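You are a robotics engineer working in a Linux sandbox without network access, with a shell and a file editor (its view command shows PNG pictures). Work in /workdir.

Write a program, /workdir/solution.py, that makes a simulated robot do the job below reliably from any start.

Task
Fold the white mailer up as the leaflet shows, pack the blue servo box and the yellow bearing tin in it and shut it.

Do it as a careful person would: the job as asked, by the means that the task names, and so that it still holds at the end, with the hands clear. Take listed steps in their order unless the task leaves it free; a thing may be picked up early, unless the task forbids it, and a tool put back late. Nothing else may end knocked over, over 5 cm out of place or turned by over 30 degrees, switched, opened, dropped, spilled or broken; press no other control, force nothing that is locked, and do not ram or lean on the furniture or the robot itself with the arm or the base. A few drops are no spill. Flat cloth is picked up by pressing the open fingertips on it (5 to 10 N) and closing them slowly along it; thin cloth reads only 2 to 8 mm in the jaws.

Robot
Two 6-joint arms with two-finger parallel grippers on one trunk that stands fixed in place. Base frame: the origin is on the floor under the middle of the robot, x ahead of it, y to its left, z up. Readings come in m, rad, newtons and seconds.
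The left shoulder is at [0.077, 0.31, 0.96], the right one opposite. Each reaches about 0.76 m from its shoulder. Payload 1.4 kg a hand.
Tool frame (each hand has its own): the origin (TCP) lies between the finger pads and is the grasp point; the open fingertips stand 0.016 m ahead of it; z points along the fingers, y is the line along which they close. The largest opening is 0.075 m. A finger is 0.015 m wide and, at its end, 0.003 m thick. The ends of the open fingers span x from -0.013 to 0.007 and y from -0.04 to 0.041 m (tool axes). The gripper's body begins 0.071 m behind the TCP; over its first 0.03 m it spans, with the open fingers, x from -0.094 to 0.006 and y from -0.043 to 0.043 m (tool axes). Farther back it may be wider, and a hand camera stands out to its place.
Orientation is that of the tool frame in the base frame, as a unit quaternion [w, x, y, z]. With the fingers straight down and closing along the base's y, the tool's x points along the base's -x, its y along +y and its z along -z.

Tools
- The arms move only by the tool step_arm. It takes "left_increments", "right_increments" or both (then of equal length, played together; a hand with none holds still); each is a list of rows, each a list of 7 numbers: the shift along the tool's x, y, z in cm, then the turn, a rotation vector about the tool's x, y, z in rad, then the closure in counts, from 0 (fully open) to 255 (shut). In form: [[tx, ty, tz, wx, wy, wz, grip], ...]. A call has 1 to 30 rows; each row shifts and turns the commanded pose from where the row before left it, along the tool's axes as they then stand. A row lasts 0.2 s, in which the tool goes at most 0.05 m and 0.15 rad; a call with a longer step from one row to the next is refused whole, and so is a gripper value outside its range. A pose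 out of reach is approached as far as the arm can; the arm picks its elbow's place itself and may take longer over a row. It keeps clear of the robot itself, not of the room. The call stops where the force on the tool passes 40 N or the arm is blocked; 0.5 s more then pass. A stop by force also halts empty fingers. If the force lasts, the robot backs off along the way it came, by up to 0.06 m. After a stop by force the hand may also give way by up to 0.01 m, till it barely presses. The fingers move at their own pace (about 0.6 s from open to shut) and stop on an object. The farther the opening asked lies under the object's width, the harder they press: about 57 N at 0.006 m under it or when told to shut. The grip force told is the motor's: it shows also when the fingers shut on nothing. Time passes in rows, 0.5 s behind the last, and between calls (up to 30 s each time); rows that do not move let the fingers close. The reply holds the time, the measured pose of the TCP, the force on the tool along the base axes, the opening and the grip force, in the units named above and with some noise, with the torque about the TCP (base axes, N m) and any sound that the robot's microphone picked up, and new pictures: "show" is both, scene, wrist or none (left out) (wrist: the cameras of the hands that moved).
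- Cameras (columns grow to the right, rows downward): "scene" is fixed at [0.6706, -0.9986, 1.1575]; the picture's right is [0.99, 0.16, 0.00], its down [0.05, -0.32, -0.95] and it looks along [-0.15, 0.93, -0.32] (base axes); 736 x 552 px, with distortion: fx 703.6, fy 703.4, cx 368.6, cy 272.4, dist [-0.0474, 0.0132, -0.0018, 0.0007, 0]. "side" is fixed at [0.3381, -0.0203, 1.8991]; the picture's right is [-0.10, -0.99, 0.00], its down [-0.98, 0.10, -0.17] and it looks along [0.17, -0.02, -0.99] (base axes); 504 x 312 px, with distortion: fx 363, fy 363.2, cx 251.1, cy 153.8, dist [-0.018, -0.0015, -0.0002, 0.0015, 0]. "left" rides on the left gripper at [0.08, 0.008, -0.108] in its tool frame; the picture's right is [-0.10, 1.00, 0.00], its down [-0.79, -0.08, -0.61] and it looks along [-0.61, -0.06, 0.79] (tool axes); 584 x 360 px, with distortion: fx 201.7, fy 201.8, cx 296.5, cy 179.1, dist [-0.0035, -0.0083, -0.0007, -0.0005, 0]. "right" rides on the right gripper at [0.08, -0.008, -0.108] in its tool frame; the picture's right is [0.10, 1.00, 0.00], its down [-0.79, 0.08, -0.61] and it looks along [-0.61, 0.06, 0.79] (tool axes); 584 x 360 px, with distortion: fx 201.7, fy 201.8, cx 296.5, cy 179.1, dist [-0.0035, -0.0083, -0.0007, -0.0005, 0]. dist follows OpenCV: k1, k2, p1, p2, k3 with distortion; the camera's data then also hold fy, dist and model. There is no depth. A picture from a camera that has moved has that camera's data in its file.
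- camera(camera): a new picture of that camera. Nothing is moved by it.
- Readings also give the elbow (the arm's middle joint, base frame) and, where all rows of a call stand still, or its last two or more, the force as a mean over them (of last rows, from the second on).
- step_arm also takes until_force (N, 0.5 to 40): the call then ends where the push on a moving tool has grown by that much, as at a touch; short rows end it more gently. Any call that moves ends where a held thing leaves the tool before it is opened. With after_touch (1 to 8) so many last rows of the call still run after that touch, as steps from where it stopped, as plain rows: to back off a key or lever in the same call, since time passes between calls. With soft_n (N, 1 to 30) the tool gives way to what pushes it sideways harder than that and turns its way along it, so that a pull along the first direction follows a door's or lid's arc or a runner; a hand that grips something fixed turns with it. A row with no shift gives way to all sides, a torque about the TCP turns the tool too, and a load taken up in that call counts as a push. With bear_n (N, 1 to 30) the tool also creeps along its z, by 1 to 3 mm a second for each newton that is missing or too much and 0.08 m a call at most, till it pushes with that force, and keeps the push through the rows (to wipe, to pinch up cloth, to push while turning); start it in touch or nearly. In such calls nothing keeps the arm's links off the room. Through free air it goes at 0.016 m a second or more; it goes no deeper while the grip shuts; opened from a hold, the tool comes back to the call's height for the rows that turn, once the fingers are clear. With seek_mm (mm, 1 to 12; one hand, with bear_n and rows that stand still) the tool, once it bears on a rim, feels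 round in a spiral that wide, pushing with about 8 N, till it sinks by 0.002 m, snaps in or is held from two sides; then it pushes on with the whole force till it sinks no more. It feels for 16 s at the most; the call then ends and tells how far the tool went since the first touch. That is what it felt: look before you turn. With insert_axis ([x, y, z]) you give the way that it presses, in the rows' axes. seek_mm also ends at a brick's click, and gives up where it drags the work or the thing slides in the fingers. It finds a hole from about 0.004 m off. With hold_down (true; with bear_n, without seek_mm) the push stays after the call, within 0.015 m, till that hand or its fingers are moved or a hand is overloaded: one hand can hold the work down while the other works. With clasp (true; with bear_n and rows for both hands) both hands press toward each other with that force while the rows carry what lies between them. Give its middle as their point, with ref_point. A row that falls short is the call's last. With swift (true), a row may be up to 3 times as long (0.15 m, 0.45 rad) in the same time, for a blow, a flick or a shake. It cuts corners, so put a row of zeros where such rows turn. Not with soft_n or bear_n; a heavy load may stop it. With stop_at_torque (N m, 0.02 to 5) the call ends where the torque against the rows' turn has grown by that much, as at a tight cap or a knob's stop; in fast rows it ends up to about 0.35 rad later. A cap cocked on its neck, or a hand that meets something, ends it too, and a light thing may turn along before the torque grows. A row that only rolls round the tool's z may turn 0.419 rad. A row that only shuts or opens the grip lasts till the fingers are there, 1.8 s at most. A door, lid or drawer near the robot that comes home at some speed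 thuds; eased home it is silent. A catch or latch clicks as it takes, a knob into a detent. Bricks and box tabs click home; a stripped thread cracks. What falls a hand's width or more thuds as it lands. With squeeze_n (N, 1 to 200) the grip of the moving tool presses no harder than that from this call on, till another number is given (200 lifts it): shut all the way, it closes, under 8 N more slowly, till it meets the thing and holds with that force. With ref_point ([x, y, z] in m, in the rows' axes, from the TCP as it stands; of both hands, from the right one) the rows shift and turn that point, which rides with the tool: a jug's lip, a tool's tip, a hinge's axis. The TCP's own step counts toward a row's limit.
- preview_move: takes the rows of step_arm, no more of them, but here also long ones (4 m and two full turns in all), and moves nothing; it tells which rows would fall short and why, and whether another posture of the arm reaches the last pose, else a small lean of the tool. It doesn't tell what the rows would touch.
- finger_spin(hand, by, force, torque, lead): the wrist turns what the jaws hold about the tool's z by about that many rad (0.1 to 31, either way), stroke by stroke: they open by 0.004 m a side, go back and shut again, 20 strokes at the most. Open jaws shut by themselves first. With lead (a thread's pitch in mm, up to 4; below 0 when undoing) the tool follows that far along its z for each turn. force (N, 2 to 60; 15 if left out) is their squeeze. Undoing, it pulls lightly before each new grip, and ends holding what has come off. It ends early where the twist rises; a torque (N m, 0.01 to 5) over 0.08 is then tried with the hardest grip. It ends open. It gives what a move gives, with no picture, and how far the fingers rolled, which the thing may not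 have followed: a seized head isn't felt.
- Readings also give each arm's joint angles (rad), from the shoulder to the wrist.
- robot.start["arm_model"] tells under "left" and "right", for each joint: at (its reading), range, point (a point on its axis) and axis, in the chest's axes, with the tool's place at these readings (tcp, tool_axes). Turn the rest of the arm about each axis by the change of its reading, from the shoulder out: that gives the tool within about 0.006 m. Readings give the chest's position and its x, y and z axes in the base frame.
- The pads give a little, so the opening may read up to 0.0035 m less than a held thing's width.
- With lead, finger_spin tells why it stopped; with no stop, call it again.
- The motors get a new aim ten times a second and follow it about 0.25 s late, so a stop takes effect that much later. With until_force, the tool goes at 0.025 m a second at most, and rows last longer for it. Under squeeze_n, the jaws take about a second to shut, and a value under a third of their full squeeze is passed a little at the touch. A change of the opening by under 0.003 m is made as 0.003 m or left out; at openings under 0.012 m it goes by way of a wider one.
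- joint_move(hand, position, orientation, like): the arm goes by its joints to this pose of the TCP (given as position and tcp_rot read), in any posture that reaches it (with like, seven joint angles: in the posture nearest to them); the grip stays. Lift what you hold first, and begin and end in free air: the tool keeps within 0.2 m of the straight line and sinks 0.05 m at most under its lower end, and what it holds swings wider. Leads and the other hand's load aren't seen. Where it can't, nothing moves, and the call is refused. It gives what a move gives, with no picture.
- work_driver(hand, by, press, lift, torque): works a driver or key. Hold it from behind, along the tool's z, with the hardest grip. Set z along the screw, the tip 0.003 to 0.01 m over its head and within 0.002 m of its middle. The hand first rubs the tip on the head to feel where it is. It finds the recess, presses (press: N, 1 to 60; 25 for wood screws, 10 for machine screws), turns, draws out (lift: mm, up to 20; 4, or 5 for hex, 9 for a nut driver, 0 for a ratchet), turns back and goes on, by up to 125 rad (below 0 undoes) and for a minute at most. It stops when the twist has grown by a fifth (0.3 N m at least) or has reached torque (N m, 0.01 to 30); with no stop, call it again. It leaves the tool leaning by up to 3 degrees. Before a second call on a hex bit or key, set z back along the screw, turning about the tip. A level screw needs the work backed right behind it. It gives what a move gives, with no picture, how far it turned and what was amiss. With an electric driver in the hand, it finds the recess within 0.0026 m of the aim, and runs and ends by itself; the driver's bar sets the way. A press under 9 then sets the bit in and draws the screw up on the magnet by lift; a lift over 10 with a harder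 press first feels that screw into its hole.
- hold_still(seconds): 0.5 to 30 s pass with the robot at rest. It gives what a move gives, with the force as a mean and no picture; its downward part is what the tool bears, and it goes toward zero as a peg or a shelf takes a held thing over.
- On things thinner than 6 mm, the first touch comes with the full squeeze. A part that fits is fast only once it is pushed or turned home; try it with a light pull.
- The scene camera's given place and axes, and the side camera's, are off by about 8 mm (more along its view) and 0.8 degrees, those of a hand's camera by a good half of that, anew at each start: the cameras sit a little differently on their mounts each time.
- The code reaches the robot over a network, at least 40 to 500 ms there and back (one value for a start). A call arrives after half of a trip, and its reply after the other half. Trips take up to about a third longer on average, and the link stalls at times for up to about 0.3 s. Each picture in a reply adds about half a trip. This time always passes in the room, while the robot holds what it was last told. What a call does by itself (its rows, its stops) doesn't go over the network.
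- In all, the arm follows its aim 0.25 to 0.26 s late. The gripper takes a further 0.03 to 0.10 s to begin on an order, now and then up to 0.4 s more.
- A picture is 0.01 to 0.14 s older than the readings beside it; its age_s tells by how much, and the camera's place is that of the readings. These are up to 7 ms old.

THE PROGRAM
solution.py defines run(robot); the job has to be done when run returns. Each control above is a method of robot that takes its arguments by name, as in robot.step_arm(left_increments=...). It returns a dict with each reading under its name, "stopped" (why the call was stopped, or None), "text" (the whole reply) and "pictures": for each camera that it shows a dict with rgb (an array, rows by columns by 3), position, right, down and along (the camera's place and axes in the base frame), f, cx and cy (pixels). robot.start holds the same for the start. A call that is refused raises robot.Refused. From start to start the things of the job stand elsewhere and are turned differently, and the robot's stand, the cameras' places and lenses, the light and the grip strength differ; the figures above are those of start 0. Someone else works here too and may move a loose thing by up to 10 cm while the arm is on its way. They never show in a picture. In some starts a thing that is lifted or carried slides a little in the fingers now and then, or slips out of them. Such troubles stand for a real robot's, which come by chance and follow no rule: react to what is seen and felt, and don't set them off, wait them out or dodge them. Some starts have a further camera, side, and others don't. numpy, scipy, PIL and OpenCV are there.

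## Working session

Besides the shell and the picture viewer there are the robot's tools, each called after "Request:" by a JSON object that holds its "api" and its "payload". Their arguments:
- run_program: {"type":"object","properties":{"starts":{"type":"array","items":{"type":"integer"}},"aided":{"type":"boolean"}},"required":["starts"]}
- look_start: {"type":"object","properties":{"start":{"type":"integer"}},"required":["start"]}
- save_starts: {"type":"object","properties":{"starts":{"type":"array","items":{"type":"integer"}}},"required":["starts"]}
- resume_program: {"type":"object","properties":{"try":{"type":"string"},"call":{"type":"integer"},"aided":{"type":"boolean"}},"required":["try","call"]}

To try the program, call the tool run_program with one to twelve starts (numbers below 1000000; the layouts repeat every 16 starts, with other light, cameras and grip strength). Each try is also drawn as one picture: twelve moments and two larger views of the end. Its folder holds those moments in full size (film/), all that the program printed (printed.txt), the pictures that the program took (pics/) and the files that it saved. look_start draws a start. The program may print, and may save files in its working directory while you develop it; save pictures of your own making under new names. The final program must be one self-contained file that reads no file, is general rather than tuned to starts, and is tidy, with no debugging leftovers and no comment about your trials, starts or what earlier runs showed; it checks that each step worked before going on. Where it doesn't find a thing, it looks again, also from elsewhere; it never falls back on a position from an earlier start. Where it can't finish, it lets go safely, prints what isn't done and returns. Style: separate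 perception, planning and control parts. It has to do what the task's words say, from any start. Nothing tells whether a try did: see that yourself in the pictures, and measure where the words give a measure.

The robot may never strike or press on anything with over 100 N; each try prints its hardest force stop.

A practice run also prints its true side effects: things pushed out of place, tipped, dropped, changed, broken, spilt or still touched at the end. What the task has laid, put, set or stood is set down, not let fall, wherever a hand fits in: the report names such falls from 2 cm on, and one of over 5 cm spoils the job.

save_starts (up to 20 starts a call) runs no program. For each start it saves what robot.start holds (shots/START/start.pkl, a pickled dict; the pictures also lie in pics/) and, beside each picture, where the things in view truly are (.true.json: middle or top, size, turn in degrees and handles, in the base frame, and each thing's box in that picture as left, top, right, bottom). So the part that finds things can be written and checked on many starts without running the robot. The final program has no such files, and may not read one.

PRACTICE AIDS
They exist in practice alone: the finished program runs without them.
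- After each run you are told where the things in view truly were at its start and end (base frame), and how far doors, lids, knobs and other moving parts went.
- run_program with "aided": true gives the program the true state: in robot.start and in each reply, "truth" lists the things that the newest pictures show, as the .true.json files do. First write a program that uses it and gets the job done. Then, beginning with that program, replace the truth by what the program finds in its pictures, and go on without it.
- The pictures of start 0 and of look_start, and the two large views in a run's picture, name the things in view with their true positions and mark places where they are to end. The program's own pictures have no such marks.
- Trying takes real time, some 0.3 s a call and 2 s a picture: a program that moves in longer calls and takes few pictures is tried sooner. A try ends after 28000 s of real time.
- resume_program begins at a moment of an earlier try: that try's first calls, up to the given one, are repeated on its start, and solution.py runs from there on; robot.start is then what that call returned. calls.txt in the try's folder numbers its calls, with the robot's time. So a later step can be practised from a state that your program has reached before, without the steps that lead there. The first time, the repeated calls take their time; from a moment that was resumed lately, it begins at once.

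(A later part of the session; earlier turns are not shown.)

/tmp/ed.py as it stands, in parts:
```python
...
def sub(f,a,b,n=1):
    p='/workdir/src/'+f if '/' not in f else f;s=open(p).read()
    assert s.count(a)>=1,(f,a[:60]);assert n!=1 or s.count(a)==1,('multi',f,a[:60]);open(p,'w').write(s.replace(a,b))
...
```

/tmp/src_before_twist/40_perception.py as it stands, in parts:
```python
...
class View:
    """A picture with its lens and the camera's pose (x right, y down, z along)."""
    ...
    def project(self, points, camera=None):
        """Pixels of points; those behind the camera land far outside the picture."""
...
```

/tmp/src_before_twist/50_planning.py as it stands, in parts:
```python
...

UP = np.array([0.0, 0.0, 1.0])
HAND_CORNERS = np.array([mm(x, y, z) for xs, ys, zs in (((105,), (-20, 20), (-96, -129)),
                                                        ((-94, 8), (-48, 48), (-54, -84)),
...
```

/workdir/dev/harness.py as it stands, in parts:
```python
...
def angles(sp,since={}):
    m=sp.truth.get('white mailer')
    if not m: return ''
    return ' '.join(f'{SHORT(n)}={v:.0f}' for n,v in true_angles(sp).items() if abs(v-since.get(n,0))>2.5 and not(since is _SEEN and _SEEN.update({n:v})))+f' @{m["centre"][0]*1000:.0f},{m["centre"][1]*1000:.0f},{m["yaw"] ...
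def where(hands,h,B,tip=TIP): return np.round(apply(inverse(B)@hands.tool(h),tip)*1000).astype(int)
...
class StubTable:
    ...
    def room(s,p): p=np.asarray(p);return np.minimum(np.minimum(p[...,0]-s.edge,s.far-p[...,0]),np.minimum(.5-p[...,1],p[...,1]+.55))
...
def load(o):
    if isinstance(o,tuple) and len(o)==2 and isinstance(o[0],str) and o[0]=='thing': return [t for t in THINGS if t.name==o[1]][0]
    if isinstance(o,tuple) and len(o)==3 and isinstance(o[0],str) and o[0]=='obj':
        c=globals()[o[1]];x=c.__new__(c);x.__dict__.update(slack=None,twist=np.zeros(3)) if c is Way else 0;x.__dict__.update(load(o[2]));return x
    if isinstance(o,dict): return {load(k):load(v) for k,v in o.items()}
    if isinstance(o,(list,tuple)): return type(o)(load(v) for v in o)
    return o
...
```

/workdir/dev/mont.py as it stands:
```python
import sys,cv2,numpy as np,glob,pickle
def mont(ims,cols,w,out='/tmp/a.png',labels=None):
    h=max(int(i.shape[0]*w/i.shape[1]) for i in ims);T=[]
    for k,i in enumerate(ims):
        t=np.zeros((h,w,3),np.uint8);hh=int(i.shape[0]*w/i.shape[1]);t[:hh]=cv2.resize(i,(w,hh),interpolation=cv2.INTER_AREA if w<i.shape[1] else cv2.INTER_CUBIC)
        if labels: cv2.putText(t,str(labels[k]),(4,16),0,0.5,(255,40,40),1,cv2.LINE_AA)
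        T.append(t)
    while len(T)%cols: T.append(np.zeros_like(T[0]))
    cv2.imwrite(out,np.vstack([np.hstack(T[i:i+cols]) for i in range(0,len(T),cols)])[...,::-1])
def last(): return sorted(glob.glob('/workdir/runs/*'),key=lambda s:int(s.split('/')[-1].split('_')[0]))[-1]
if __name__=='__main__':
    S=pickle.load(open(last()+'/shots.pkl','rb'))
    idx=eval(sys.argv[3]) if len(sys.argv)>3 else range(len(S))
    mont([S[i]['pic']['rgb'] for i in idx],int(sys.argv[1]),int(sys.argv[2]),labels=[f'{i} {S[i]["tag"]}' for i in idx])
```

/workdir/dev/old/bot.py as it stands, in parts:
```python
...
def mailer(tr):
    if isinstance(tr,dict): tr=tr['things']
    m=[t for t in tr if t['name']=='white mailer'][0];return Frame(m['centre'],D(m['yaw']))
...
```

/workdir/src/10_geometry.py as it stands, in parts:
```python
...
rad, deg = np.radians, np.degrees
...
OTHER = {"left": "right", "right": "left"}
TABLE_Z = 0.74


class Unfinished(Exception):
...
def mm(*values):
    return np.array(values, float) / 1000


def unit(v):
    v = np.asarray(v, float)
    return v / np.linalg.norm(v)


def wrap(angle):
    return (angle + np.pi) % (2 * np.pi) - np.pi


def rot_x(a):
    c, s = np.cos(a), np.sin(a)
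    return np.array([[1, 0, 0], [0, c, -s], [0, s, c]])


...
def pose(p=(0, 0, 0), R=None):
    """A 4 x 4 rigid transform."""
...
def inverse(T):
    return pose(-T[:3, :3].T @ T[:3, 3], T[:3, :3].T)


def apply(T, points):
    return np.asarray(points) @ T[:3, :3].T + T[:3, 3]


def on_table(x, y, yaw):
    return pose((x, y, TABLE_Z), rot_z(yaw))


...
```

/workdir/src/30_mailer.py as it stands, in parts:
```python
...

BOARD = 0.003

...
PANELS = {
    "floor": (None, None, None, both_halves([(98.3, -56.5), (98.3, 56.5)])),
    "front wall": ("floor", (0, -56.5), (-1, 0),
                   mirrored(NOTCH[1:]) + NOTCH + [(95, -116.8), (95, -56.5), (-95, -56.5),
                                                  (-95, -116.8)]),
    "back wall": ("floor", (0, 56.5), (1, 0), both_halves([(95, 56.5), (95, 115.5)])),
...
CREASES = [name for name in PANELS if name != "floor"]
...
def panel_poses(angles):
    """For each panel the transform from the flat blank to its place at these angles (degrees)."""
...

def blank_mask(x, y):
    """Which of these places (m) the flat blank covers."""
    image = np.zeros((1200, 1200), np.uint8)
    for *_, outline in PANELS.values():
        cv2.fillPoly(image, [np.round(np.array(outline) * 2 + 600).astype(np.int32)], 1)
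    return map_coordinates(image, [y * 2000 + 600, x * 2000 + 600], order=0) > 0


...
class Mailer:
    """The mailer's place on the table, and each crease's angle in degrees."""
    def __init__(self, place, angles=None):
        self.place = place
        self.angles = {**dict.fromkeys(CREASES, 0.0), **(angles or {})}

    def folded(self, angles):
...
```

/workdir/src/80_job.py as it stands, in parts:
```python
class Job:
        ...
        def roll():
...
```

View /tmp/a.png

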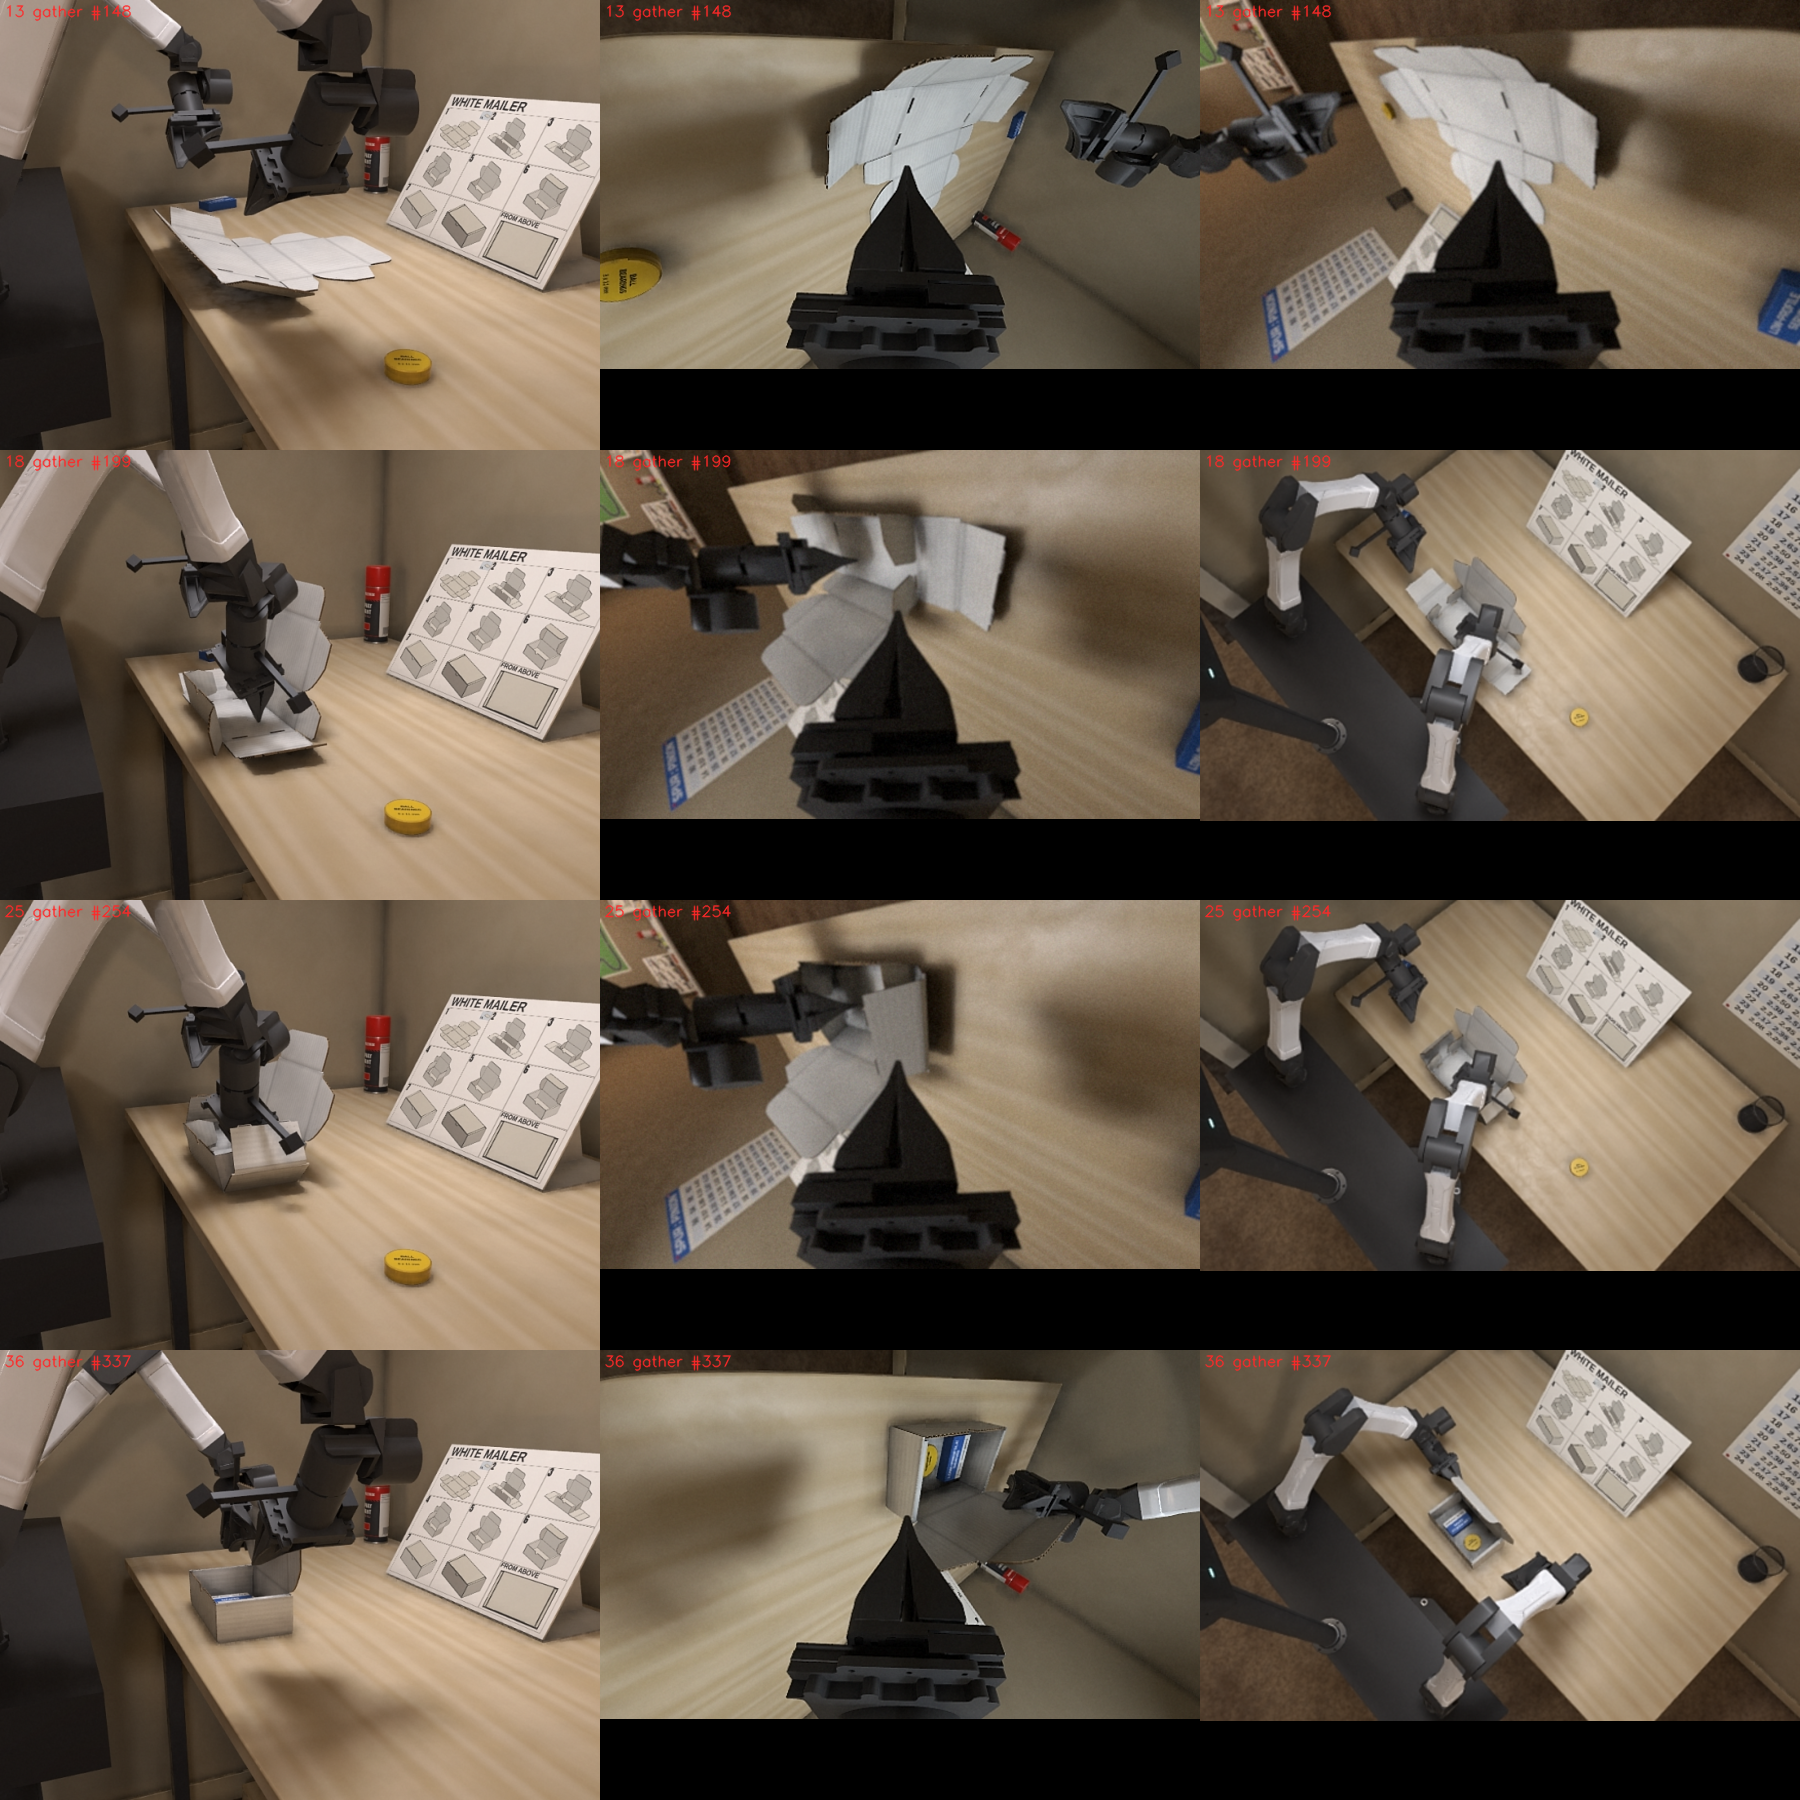

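```bash
cd /workdir/dev; cat core.py | head -20; cat > pk.py <<'E'
"""pack looks of runs into small files: /workdir/data/RUN.pkl"""
import sys,pickle,glob,os,numpy as np
for r in sorted(glob.glob('/workdir/runs/*')):
    n=int(r.split('/')[-1].split('_')[0])
    if n<98 or not os.path.exists(r+'/shots.pkl'): continue
    S=pickle.load(open(r+'/shots.pkl','rb'))
    k=[s['kind'] for s in S]
    print(r.split('/')[-1],k.count('survey'),k.count('look'),k.count('thing'),end=' | ')
E
python3 pk.py; python3 - <<'E'
import pickle
S=pickle.load(open('/workdir/runs/108_start26/shots.pkl','rb'))
s=S[13];print(s.keys());print({k:v for k,v in s['truth'].items() if k in('white mailer','white mailer lid','blue servo box')});print(list(s['truth']))
E
```

```text
import glob
for _f in sorted(glob.glob('/workdir/src/[0-9]*.py')): exec(compile(open(_f).read(),_f,'exec'))
np.set_printoptions(precision=4,suppress=True,linewidth=170)
098_start1 0 7 0 | 099_start1 0 8 2 | 100_start1 0 5 4 | 101_start0 1 12 4 | 101_start12 1 13 4 | 101_start2 1 0 2 | 101_start3 1 8 4 | 101_start5 1 19 4 | 101_start8 1 27 7 | 102_start16 1 27 14 | 102_start18 1 26 14 | 102_start19 1 30 6 | 102_start21 1 29 14 | 102_start23 1 8 6 | 102_start28 1 25 8 | 103_start19 1 20 6 | 103_start20 1 27 12 | 103_start22 1 23 6 | 103_start23 1 13 6 | 103_start25 1 26 6 | 103_start28 1 29 6 | 104_start19 0 0 0 | 105_start19 0 9 0 | 106_start19 0 2 0 | 107_start19 0 0 0 | 108_start22 1 31 12 | 108_start23 1 30 14 | 108_start25 1 26 12 | 108_start26 1 28 10 | 108_start27 1 16 4 | 108_start28 1 25 12 | 109_start27 0 0 0 | dict_keys(['kind', 'tag', 'pics', 'truth', 'tools', 'widths', 'W', 'prior', 'held'])
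{'white mailer': {'name': 'white mailer', 'centre': [0.388, 0.009, 0.76], 'size': [0.196, 0.113, 0.003], 'yaw': -90.0, 'tilt': 19, 'foot_top_z': [0.74, 0.78]}, 'blue servo box': {'name': 'blue servo box', 'centre': [0.497, 0.424, 0.75], 'size': [0.075, 0.046, 0.02], 'yaw': -164.0, 'tilt': 0, 'foot_top_z': [0.74, 0.76]}, 'white mailer lid': {'name': 'white mailer lid', 'centre': [0.558, 0.006, 0.742], 'moves': 'turns', 'axis': [0.01, -1.0, 0.0], 'pivot': [0.503, 0.005, 0.741], 'now': 0.2, 'shut_open': [90.0, 0.0]}}
['white mailer', 'blue servo box', 'white mailer inside', 'yellow bearing tin', 'white mailer right front ear', 'white mailer front wall', 'white mailer right outer wall', 'white mailer right wall top', 'white mailer right inner wall', 'white mailer left front ear', 'white mailer right back ear', 'white mailer back wall', 'white mailer left outer wall', 'white mailer left wall top', 'white mailer right lid wing', 'white mailer left back ear', 'white mailer left inner wall', 'white mailer left lid wing', 'white mailer lid', 'white mailer tuck flap']
```

```bash
cd /workdir; cat src/20_arm.py; grep -n "def clearance" -A32 dev/design.py | head -70
```

```text
# ======================================================================================
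# Arm model
# ======================================================================================

DOWN = np.diag([-1.0, 1.0, -1.0])
JOINT_LOW = np.array([-2.583, -1.536, 0.39, -1.536, 0.035, -2.059])
JOINT_HIGH = np.array([3.019, 2.059, 3.054, 1.536, 3.107, 2.059])
JOINT_STIFFNESS = np.array([80.0, 80.0, 80.0, 10.0, 10.0, 10.0])
JOINT_FLEX = np.array([0.002, 0.002, 0.001, 0.008, 0.01, 0.008])
JOINT_FRICTION = rad(np.array([0.25, 0.65, 0.45, 0.4, 0.35, 0.35]))
UPPER_ARM, FOREARM, FOREARM_BEND = 0.264, np.hypot(0.245, 0.06), np.arctan2(0.06, 0.245)
WRIST_LINK = 0.074
WRIST_TO_TCP = mm(44, 0, 166.3)
TIP = mm(0, 0, 16)
OPENING = 0.075


def arm_root(hand):
    return np.array([0.06, -0.3 * SIDE[hand], 0.96])


def arm_chain(hand, q):
    """The TCP's pose, and a point on and the direction of each joint's axis."""
    s, root = SIDE[hand], arm_root(hand)
    R1 = rot_z(s * q[0])
    shoulder = root + 0.02 * R1[:, 0]
    elbow = shoulder + UPPER_ARM * (R1 @ rot_y(q[1]))[:, 2]
    wrist = elbow + FOREARM * (R1 @ rot_y(q[1] + q[2] - FOREARM_BEND))[:, 2]
    R4 = R1 @ rot_y(q[1] + q[2] + q[3] - np.pi)
    centre = wrist - WRIST_LINK * R4[:, 2]
    R5 = R4 @ rot_x(-s * (q[4] - np.pi / 2))
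    R = R5 @ rot_z(-s * q[5]) @ DOWN
    points = np.array([root, shoulder, elbow, wrist, centre, centre])
    axes = np.array([[0, 0, s], R1[:, 1], R1[:, 1], R1[:, 1], -s * R4[:, 0], -s * R5[:, 2]])
    return pose(centre + R @ WRIST_TO_TCP, R), points, axes


def forward(hand, q):
    return arm_chain(hand, q)[0]


def backward(hand, T):
    """Joint angles for a pose of the TCP; beyond reach the arm is stretched toward it."""
    s = SIDE[hand]
    centre = T[:3, 3] - T[:3, :3] @ WRIST_TO_TCP - arm_root(hand)
    swing = np.arctan2(centre[1], centre[0])
    M = rot_z(-swing) @ T[:3, :3] @ DOWN
    pitch, roll = np.arctan2(M[0, 2], M[2, 2]), np.arctan2(M[1, 0], M[1, 1])
    lean = -np.arcsin(np.clip(M[1, 2], -1, 1))
    r = np.hypot(centre[0], centre[1]) - 0.02 + WRIST_LINK * np.sin(pitch)
    z = centre[2] + WRIST_LINK * np.cos(pitch)
    cosine = (r * r + z * z - UPPER_ARM**2 - FOREARM**2) / (2 * UPPER_ARM * FOREARM)
    bend = np.arccos(np.clip(cosine, -1, 1))
    q2 = np.arctan2(r, z) - np.arctan2(FOREARM * np.sin(bend), UPPER_ARM + FOREARM * np.cos(bend))
    q3 = bend + FOREARM_BEND
    return np.array([s * swing, q2, q3, pitch + np.pi - q2 - q3, np.pi / 2 - s * lean, -s * roll])


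def joint_room(q):
    """The least distance of any joint from its end."""
    return min((q - JOINT_LOW).min(), (JOINT_HIGH - q).min())


def joint_load(hand, q, force, torque):
    """The joint torques that exert a force with the fingertips, and a torque about them."""
    tool, points, axes = arm_chain(hand, q)
    return np.cross(axes, apply(tool, TIP) - points) @ force + axes @ torque


def weight_load(hand, q):
    """The joint torques from the arm's own weight."""
    T, points, axes = arm_chain(hand, q)
    masses = np.array([1.47, 0.98, 0.47, 0.4, 0.6])
    centres = np.array([(points[1] + points[2]) / 2, (points[2] + points[3]) / 2,
                        0.3 * points[3] + 0.7 * points[4],
                        points[4] + 0.03 * T[:3, 2], points[4] + 0.09 * T[:3, 2]])
    borne = np.arange(1, 6)[None, :] >= np.arange(6)[:, None]
    moment = ((centres[None] - points[:, None]) * (borne * masses)[..., None]).sum(1)
    return 9.81 * (axes[:, 1] * moment[:, 0] - axes[:, 0] * moment[:, 1])


class ArmModel:
    """Where a hand and its camera truly are for given motor readings.

    The errors are rows of six: joint offsets, sag per newton metre, gain, the play in
    the gears, the place of the arm's root, and the camera's seat on the hand.
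    """

    SPREAD = np.array([[0.03] * 6,
                       [0.001, 0.002, 0.002, 0.015, 0.015, 0.001],
                       [0.006] * 6,
                       [0.002, 0.001, 0.001, 0.001, 0.001, 0.001],
                       [0.004] * 3 + [0.004] * 3,
                       [0.007] * 3 + [0.008] * 3])
    MIDDLE = np.array([0.6, 1.0, 1.3, 0.9, np.pi / 2, 0.0])

    def __init__(self, hand, seat):
        self.hand, self.seat = hand, seat
        self.errors = np.zeros((6, 6))

    def _joint_error(self, q, heading, load=None):
        offset, sag, gain, play = self.errors[:4]
        load = weight_load(self.hand, q) if load is None else load
        return offset + sag * load + gain * (q - self.MIDDLE) + play * heading

    def _root(self):
        root = pose(arm_root(self.hand))
        return root @ nudge(self.errors[4]) @ inverse(root)

    def tool(self, q, heading=0.0, load=None):
        return self._root() @ forward(self.hand, q + self._joint_error(q, heading, load))

    def camera_in_tool(self):
        return pose(self.errors[5, :3]) @ self.seat @ pose(R=rot_exp(self.errors[5, 3:]))

    def joints(self, T, heading=0.0):
        """The motor readings at which the TCP truly has this pose."""
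        wanted = backward(self.hand, inverse(self._root()) @ T)
        q = wanted - self.errors[0]
        return wanted - self._joint_error(q, heading)

    def within_reach(self, T):
        """The pose itself or, past a joint's end, the nearest one with the fingertips in place."""
        q, low, high = self.joints(T), JOINT_LOW + 0.02, JOINT_HIGH - 0.02
        if joint_room(q) > 0.02:
            return T

        def misfit(q):
            near = self.tool(q)
            return np.concatenate([30 * (apply(near, TIP) - apply(T, TIP)), rot_log(near[:3, :3].T @ T[:3, :3])])

        start = np.clip(q, low + 0.001, high - 0.001)
        return self.tool(least_squares(misfit, start, bounds=(low, high), max_nfev=15).x)


30:def clearance(B,ang,tools,contact=(),tip=14):
31-    """tools {hand:(T,opening)}; contact: names that the fingertips may touch. Returns {what:mm}"""
32-    poses=panel_poses(ang);out={};C={}
33-    for h,(T,w) in tools.items():
34-        P,s,room=cloud(h,T,w);C[h]=P;out[h[0]+':reach']=deg(room)*3
35-        out[h[0]+':table']=(P[s>tip,2].min()-TABLE_Z)*1000
36-        out[h[0]+':shelf']=np.maximum(P[:,0]-0.16,np.maximum(P[:,2]-0.9,0.8-P[:,2])).min()*1000
37-        for n in PANELS:
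38-            Tn=B@poses[n];O=np.array(PANELS[n][3]);c=apply(Tn,np.r_[O.mean(0),0]/1000)
39-            m=np.linalg.norm(P-c,axis=1)<np.linalg.norm(O-O.mean(0),axis=1).max()/1000+0.03
40-            if n in contact: m&=s>tip
41-            if m.any(): out[h[0]+':'+n]=panel_dist(P[m],n,Tn).min()+(4 if n in contact else 0)
42-    if len(C)==2: out['hands']=cKDTree(C['left']).query(C['right'],distance_upper_bound=0.06)[0].min()*1000-12
43-    return out
44-def worst(c,n=3,below=12): return ', '.join(f'{k} {v:.0f}' for k,v in sorted(c.items(),key=lambda kv:kv[1])[:n] if v<below)
45-def draw(B,ang,tools,size=420,span=0.62):
46-    poses=panel_poses(ang);ims=[]
47-    for (u,v),c in(((0,1),(0,.04)),((0,2),(0,.2)),((1,2),(.04,.2))):
48-        im=np.full((size,size,3),255,np.uint8);px=lambda P:np.c_[size/2+(P[:,u]-c[0])*size/span,size/2-(P[:,v]-c[1])*size/span].astype(np.int32)
49-        for h,(T,w) in tools.items():
50-            p=px(apply(inverse(B),cloud(h,T,w)[0]));p=p[((p>=0)&(p<size)).all(1)];im[p[:,1],p[:,0]]=(255,0,0) if h=='left' else (0,130,0)
51-        for n in PANELS: O=np.array(PANELS[n][3])/1000;cv2.polylines(im,[px(apply(poses[n],np.c_[O,np.full(len(O),.0015)]))],True,(0,0,0),1)
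52-        ims.append(im)
53-    return np.hstack(ims)
54-
55-def tilted(toward,t): return np.array([np.cos(rad(toward))*np.sin(rad(t)),np.sin(rad(toward))*np.sin(rad(t)),-np.cos(rad(t))])
56-def att(toward,t,roll=0):
57-    "fingers lean t toward the bearing; roll 0: camera side underneath (behind), +-90: camera level"
58-    return rot_z(rad(toward))@rot_y(-rad(t))@DOWN@rot_z(rad(roll))
59-def at(B,p,R,tip=TIP): return B@pose(mm(*p)-R@tip,R)
60-def P_(x,y=0,yaw=-90): return on_table(x,y,rad(yaw))
61-def search(f,*grids,n=5):
62-    import itertools
```

```bash
cd /workdir/dev; cat > pv.py <<'E'
from core import *
from mont import *
import pickle,glob
SHORT=lambda n:''.join(w[0] for w in n.split()).upper()
def load(run): return pickle.load(open(glob.glob(f'/workdir/runs/{run}*')[0]+'/shots.pkl','rb'))
def tframe(s,n='white mailer'):
    m=s['truth'][n];return s['W']@on_table(*m['centre'][:2],rad(m['yaw']))
def tstate(s):
    T=s['truth'];ang={k:T['white mailer '+k]['now'] for k in CREASES if 'white mailer '+k in T}
    return Mailer(tframe(s),ang),T['white mailer'].get('tilt',0)
def views(s):
    out={}
    for n,p in s['pics']: v=View(p);v.name=n;out[n]=v
    return out
def crop(v,m,img,size=300):
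    c=v.project(apply(m.place,mm(0,30,50)));d=np.linalg.norm(v.pose[:3,3]-m.place[:3,3]);r=int(np.clip(v.focal[0]*0.2/d,70,150))
    x0,y0=int(c[0]-r),int(c[1]-r);M=np.array([[size/2/r,0,-x0*size/2/r],[0,size/2/r,-y0*size/2/r]])
    return cv2.warpAffine(img,M,(size,size),flags=cv2.INTER_CUBIC),M
def g2(x,lo,hi): return cv2.cvtColor(np.clip((x-lo)/(hi-lo)*255,0,255).astype(np.uint8),cv2.COLOR_GRAY2RGB)
E
cat > t1.py <<'E'
from pv import *
ims=[]
for run,i in(('108_start26',25),('102_start16',28),('108_start22',26),('108_start23',22)):
    s=load(run)[i];m,_=tstate(s)
    for n,v in views(s).items():
        if n=='side': continue
        c=v.rgb.astype(np.float32)+8
        ims+=[crop(v,m,v.rgb)[0],crop(v,m,g2(v.paleness,-.7,.1))[0],crop(v,m,g2(v.blue,3.5,5.5))[0]]
mont(ims[:24],6,300)
E
python3 t1.py
```

```text
(no output)
```

View /tmp/a.png

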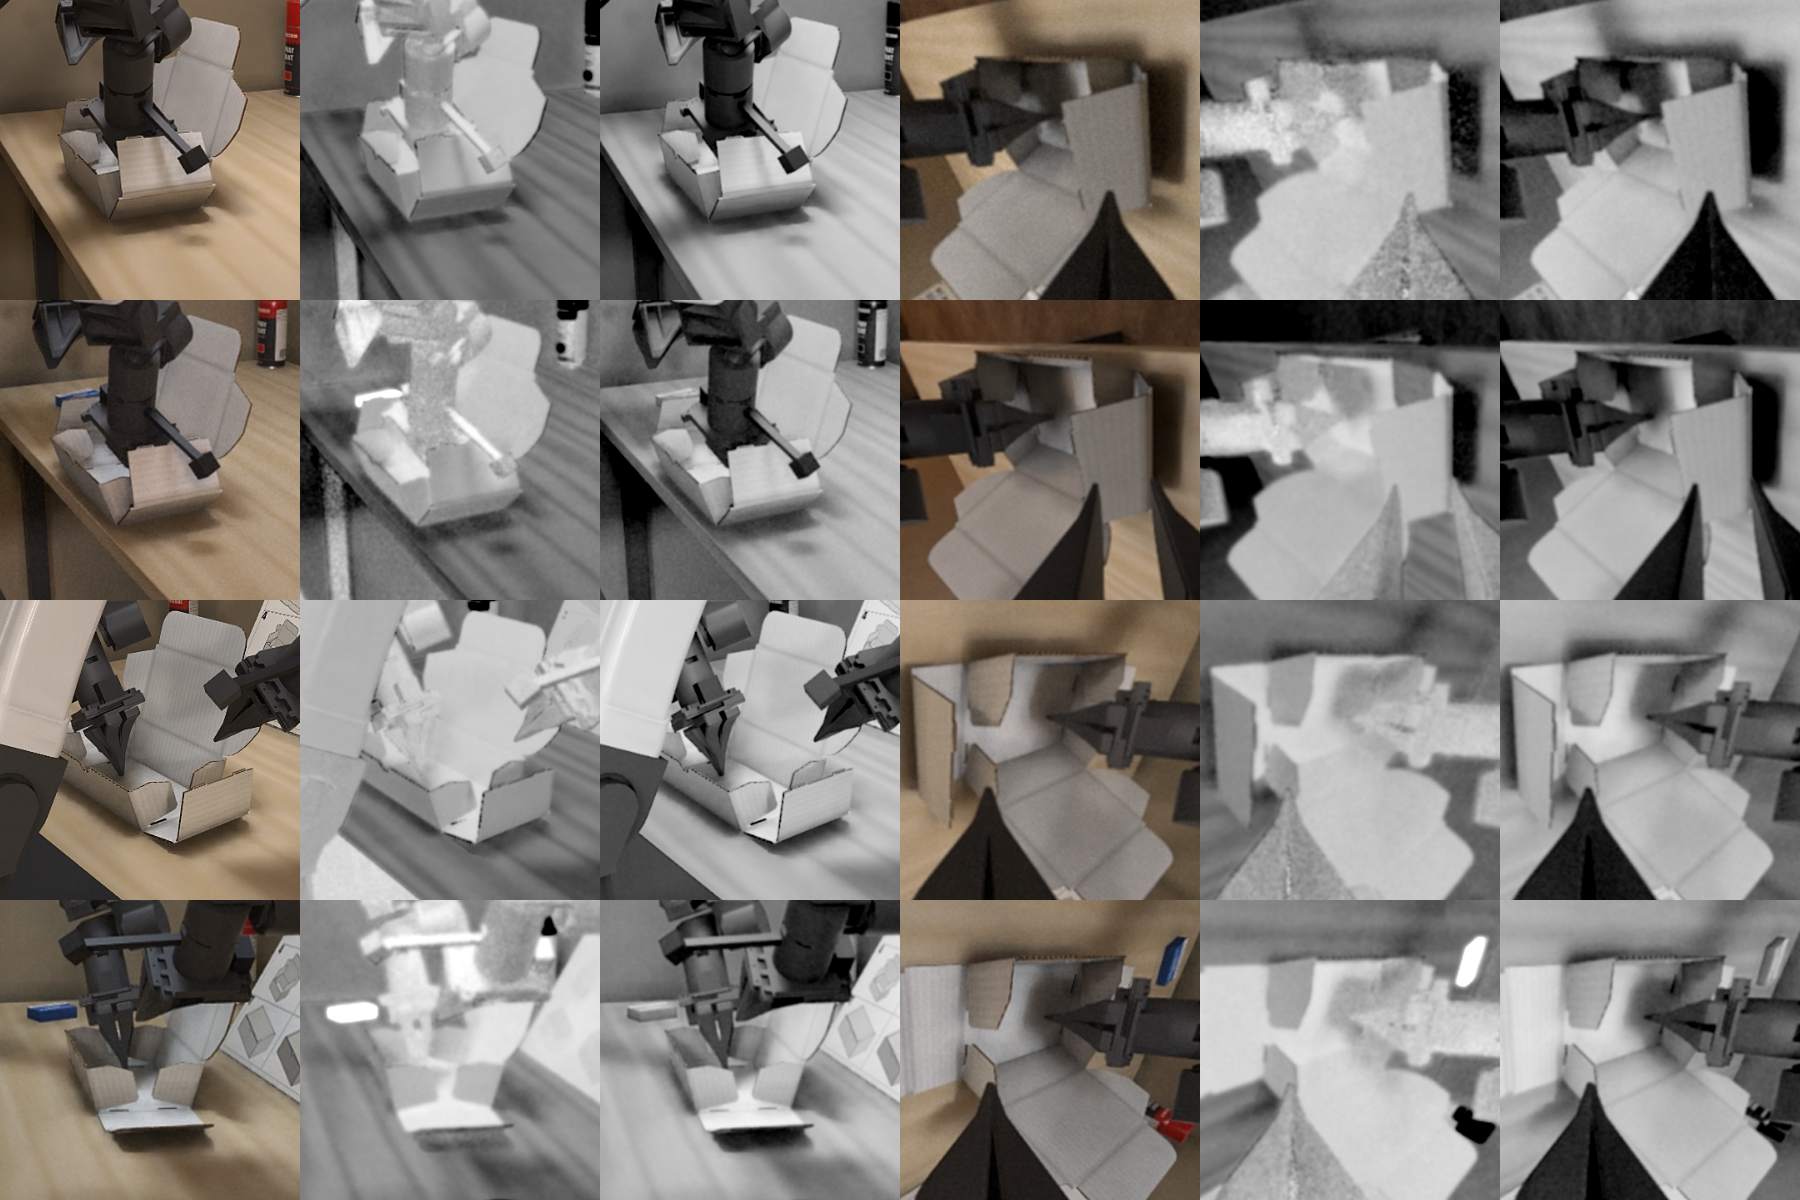

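```bash
cd /workdir; sed -n 1,29p dev/design.py | cut -c1-260
```

```text
"""offline clearance checks"""
from core import *
from scipy.spatial import cKDTree
def _ring(x0,x1,y0,y1,s,d=5):
    nx,ny=max(2,int(abs(x1-x0)/d)+1),max(2,int(abs(y1-y0)/d)+1)
    X,Y=np.linspace(x0,x1,nx),np.linspace(y0,y1,ny)
    return [(x,y,s) for x in X for y in(y0,y1)]+[(x,y,s) for x in(x0,x1) for y in Y]
_S=[0,10,25,50,66,75];_X=[-6,-13,-26,-52,-94,-94];_T=[4,5,9,20,25,25]
FINGER=np.array([p for s in np.arange(0,76,3) for p in _ring(np.interp(s,_S,_X),6.5,0,np.interp(s,_S,_T),s,4)],float)
BODY=[p for s in(70,77,85,92,100) for p in _ring(-94,8,-48,48,s,7)]+[(x,y,s) for s in(70,100) for x in range(-90,8,10) for y in range(-40,41,10)]
BODY+=[(-44+30*np.cos(a),30*np.sin(a),s) for s in range(100,215,9) for a in np.arange(0,6.28,.3)]
BODY+=[p for s in(112,120,128,137,145) for p in _ring(72,105,-20,20,s,7)]+[p for s in(122,138) for p in _ring(-15,72,-10,10,s,7)]
BODY=np.array(BODY,float)
def _tool(P): return np.c_[P[:,0],P[:,1],16-P[:,2]]/1000
def cloud(hand,T,w):
    "world points, distance from the tip"
    F=np.vstack([FINGER*[1,s,1]+[0,s*w*500,0] for s in(1,-1)]);P=np.vstack([F,BODY]);out=[apply(T,_tool(P))];s=[P[:,2]]
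    q=backward(hand,T);_,pts,ax=arm_chain(hand,q)
    out5=ax[4]*-SIDE[hand]
    for a,b,r in((pts[4]+0.03*out5,pts[4]+0.10*out5,.034),(pts[4]+0.06*out5,pts[3],.034),(pts[3],pts[2],.036)):
        u=unit(b-a);v=unit(np.cross(u,[.3,.2,1]));c=np.array([a+t*(b-a)+r*(np.cos(k)*v+np.sin(k)*np.cross(u,v)) for t in np.linspace(0,1,int(np.linalg.norm(b-a)/.015)+2) for k in np.arange(0,6.28,.5)])
        out.append(c);s.append(np.full(len(c),300))
    return np.vstack(out),np.concatenate(s),joint_room(q)
def panel_dist(P,name,T):
    L=apply(inverse(T),P)*1000;O=np.array(PANELS[name][3],float);A=O;Bv=np.roll(O,-1,0)-O
    d=L[:,None,:2]-A;t=np.clip((d*Bv).sum(2)/((Bv**2).sum(1)+1e-9),0,1);e=np.linalg.norm(d-t[...,None]*Bv,axis=2).min(1)
    cross=((A[:,1]>L[:,None,1])!=(A[:,1]+Bv[:,1]>L[:,None,1]))&(L[:,None,0]<A[:,0]+Bv[:,0]*(L[:,None,1]-A[:,1])/(Bv[:,1]+1e-12))
    e[cross.sum(1)%2==1]=0
    return np.hypot(e,np.abs(L[:,2]-1.5))-1.5
```

```bash
cd /workdir; cat > src/45_tracking.py <<'E'
def outline_samples(step=7.0):
    """Points along every panel's outline, with their outward normals, their panel, the panel
    across (the same one at a cut edge) and the length that they stand for."""
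    rows = []
    for k, (*_, outline) in enumerate(PANELS.values()):
        for a, b in zip(np.array(outline), np.roll(outline, -1, 0)):
            length = np.linalg.norm(b - a)
            count, normal = max(round(length / step), 1), unit([b[1] - a[1], a[0] - b[0], 0])
            for t in (np.arange(count) + 0.5) / count:
                point = mm(*(a + t * (b - a)), 0) + UP * BOARD / 2
                across = panel_at(*(point + 0.0015 * normal)[:2])
                joined = across >= 0 and (PARENTS[across] == k or PARENTS[k] == across)
                rows.append((point, normal, k, across if joined else k, length / count / 1000))
    return (np.array(column) for column in zip(*rows))


EDGE_POINTS, EDGE_NORMALS, EDGE_PANELS, EDGE_ACROSS, EDGE_LENGTHS = outline_samples()
EDGE_TANGENTS = np.cross(UP, EDGE_NORMALS) * EDGE_LENGTHS[:, None]
DIRECTIONS = 24


def edge_maps(image, faint, clear):
    """For each direction a picture of the sharp steps up that way, from 0 at faint ones to 1 at clear ones."""
    dx, dy = (cv2.Sobel(image, cv2.CV_32F, *order, scale=1 / 8) for order in ((1, 0), (0, 1)))
    slope = np.hypot(dx, dy) + 1e-9
    v, u = np.indices(image.shape, np.float32)
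    beside = np.maximum(*(cv2.remap(slope, u + s * dx / slope, v + s * dy / slope, cv2.INTER_LINEAR) for s in (1, -1)))
    v, u = np.nonzero((slope > beside) & (slope > faint))
    off = wrap(np.arctan2(dy[v, u], dx[v, u])[:, None] - 2 * np.pi * np.arange(DIRECTIONS) / DIRECTIONS)
    maps = np.zeros((*image.shape, DIRECTIONS), np.float32)
    maps[v, u] = np.minimum((slope[v, u, None] - faint) / (clear - faint), 1) * np.exp(-(off / 0.3)**2)
    return maps


def visible_edges(mailer, eye):
    """The mailer's edges as seen from a point: ends of short pieces of them, and what step in paleness they make."""
    poses = np.array(list(mailer.poses().values()))
    R, t = poses[:, :3, :3], poses[:, :3, 3]
    eyes = np.einsum("kji,kj->ki", R, eye - t) - UP * BOARD / 2
    inner = eyes[:, 2] > 0
    use = np.flatnonzero((EDGE_PANELS == EDGE_ACROSS) | ~inner[EDGE_PANELS] & inner[EDGE_ACROSS])
    own, across = EDGE_PANELS[use], EDGE_ACROSS[use]
    face = np.where(inner[own], 1, -1)
    local = EDGE_POINTS[use] + BOARD / 2 * (face[:, None] * UP + (own != across)[:, None] * EDGE_NORMALS[use])
    points = np.einsum("nij,nj->ni", R[own], local) + t[own]
    rays = (points - eye) @ R
    with np.errstate(all="ignore"):
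        depth = -eyes[:, 2:] / rays[..., 2]
    hit = panel_at(eyes[:, :1] + depth * rays[..., 0], eyes[:, 1:2] + depth * rays[..., 1]) == np.arange(len(R))[:, None]
    hit[own, np.arange(len(use))] = hit[across, np.arange(len(use))] = False
    depth = np.where(hit & (depth > 0), depth, np.inf)
    nearest = depth.min(0)
    behind = np.where(np.isinf(nearest), 0, 1 + inner[depth.argmin(0)])
    seen = nearest > 1
    tangents = np.einsum("nij,nj->ni", R[own], EDGE_TANGENTS[use]) * face[:, None]
    return points[seen], tangents[seen], (1 + inner[own])[seen], behind[seen], use[seen]
E
cd dev; python3 - <<'E'
from ed import *
sub('30_mailer.py','''def blank_mask(x, y):
    """Which of these places (m) the flat blank covers."""
    image = np.zeros((1200, 1200), np.uint8)
    for *_, outline in PANELS.values():
        cv2.fillPoly(image, [np.round(np.array(outline) * 2 + 600).astype(np.int32)], 1)
    return map_coordinates(image, [y * 2000 + 600, x * 2000 + 600], order=0) > 0
''','''PARENTS = [list(PANELS).index(parent) if parent else -1 for parent, *_ in PANELS.values()]
PANEL_MAP = np.full((1200, 1200), -1, np.int8)
for _k, (*_, _outline) in enumerate(PANELS.values()):
    cv2.fillPoly(PANEL_MAP, [np.round(np.array(_outline) * 2 + 600).astype(np.int32)], _k)


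def panel_at(x, y):
    """The number of the panel at these places (m) of the flat blank, or -1."""
    return PANEL_MAP[tuple((np.clip(v, -0.299, 0.299) * 2000 + 600.5).astype(int) for v in (y, x))]


def blank_mask(x, y):
    return panel_at(x, y) >= 0
''')
sub('30_mailer.py','''        self.angles = {**dict.fromkeys(CREASES, 0.0), **(angles or {})}
''','''        self.angles = {**dict.fromkeys([*CREASES, "tilt"], 0.0), **(angles or {})}

    def poses(self):
        """The panels' poses in the room. The tilt is backward, about the back wall's foot."""
        foot = pose(mm(0, 56.5, 0))
        floor = self.place @ foot @ pose(R=rot_x(-rad(self.angles["tilt"]))) @ inverse(foot)
        return {name: floor @ T for name, T in panel_poses(self.angles).items()}
''')
sub('50_planning.py','''UP = np.array([0.0, 0.0, 1.0])
''','')
sub('10_geometry.py','''TABLE_Z = 0.74
''','''TABLE_Z = 0.74
UP = np.array([0.0, 0.0, 1.0])
''')
sub('pv.py' if 0 else '30_mailer.py','BOARD = 0.003','BOARD = 0.003')
E
cat >> pv.py <<'E'
def tmailer(s):
    m,t=tstate(s)
    if t>2:
        m.angles['tilt']=t;m.place=m.place@pose(mm(0,-56.5*(1-np.cos(rad(t))),0))
    return m
def overlay(v,m,img=None,size=400,others=()):
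    im,M=crop(v,m,v.rgb if img is None else img,size)
    for mm_,col in((m,None),*others):
        p,t,f,b,_=visible_edges(mm_,v.pose[:3,3]);a=v.project(p-t*.3);c=v.project(p+t*.3)
        for i in range(len(p)):
            k=col or ((0,255,0) if f[i]>b[i] else (255,0,255) if f[i]<b[i] else (0,160,255))
            A,C=[tuple(np.clip(16*(M[:,:2]@q+M[:,2]),-1e5,1e5).astype(int).tolist()) for q in(a[i],c[i])];cv2.line(im,A,C,k,1,cv2.LINE_AA,4)
    return im
E
cat > t1.py <<'E'
from pv import *
import time
ims=[]
for run,i in(('108_start26',13),('102_start16',28),('108_start22',26),('108_start23',22)):
    s=load(run)[i];m=tmailer(s)
    for n,v in list(views(s).items())[:3]: ims.append(overlay(v,m,size=450))
t=time.time()
for _ in range(200): visible_edges(m,v.pose[:3,3])
print((time.time()-t)/200,len(EDGE_POINTS));t=time.time();edge_maps(v.paleness,.008,.025);print(time.time()-t)
mont(ims,4,450)
E
python3 t1.py
```

```text
0.0006081032752990723 827
0.016644001007080078
```

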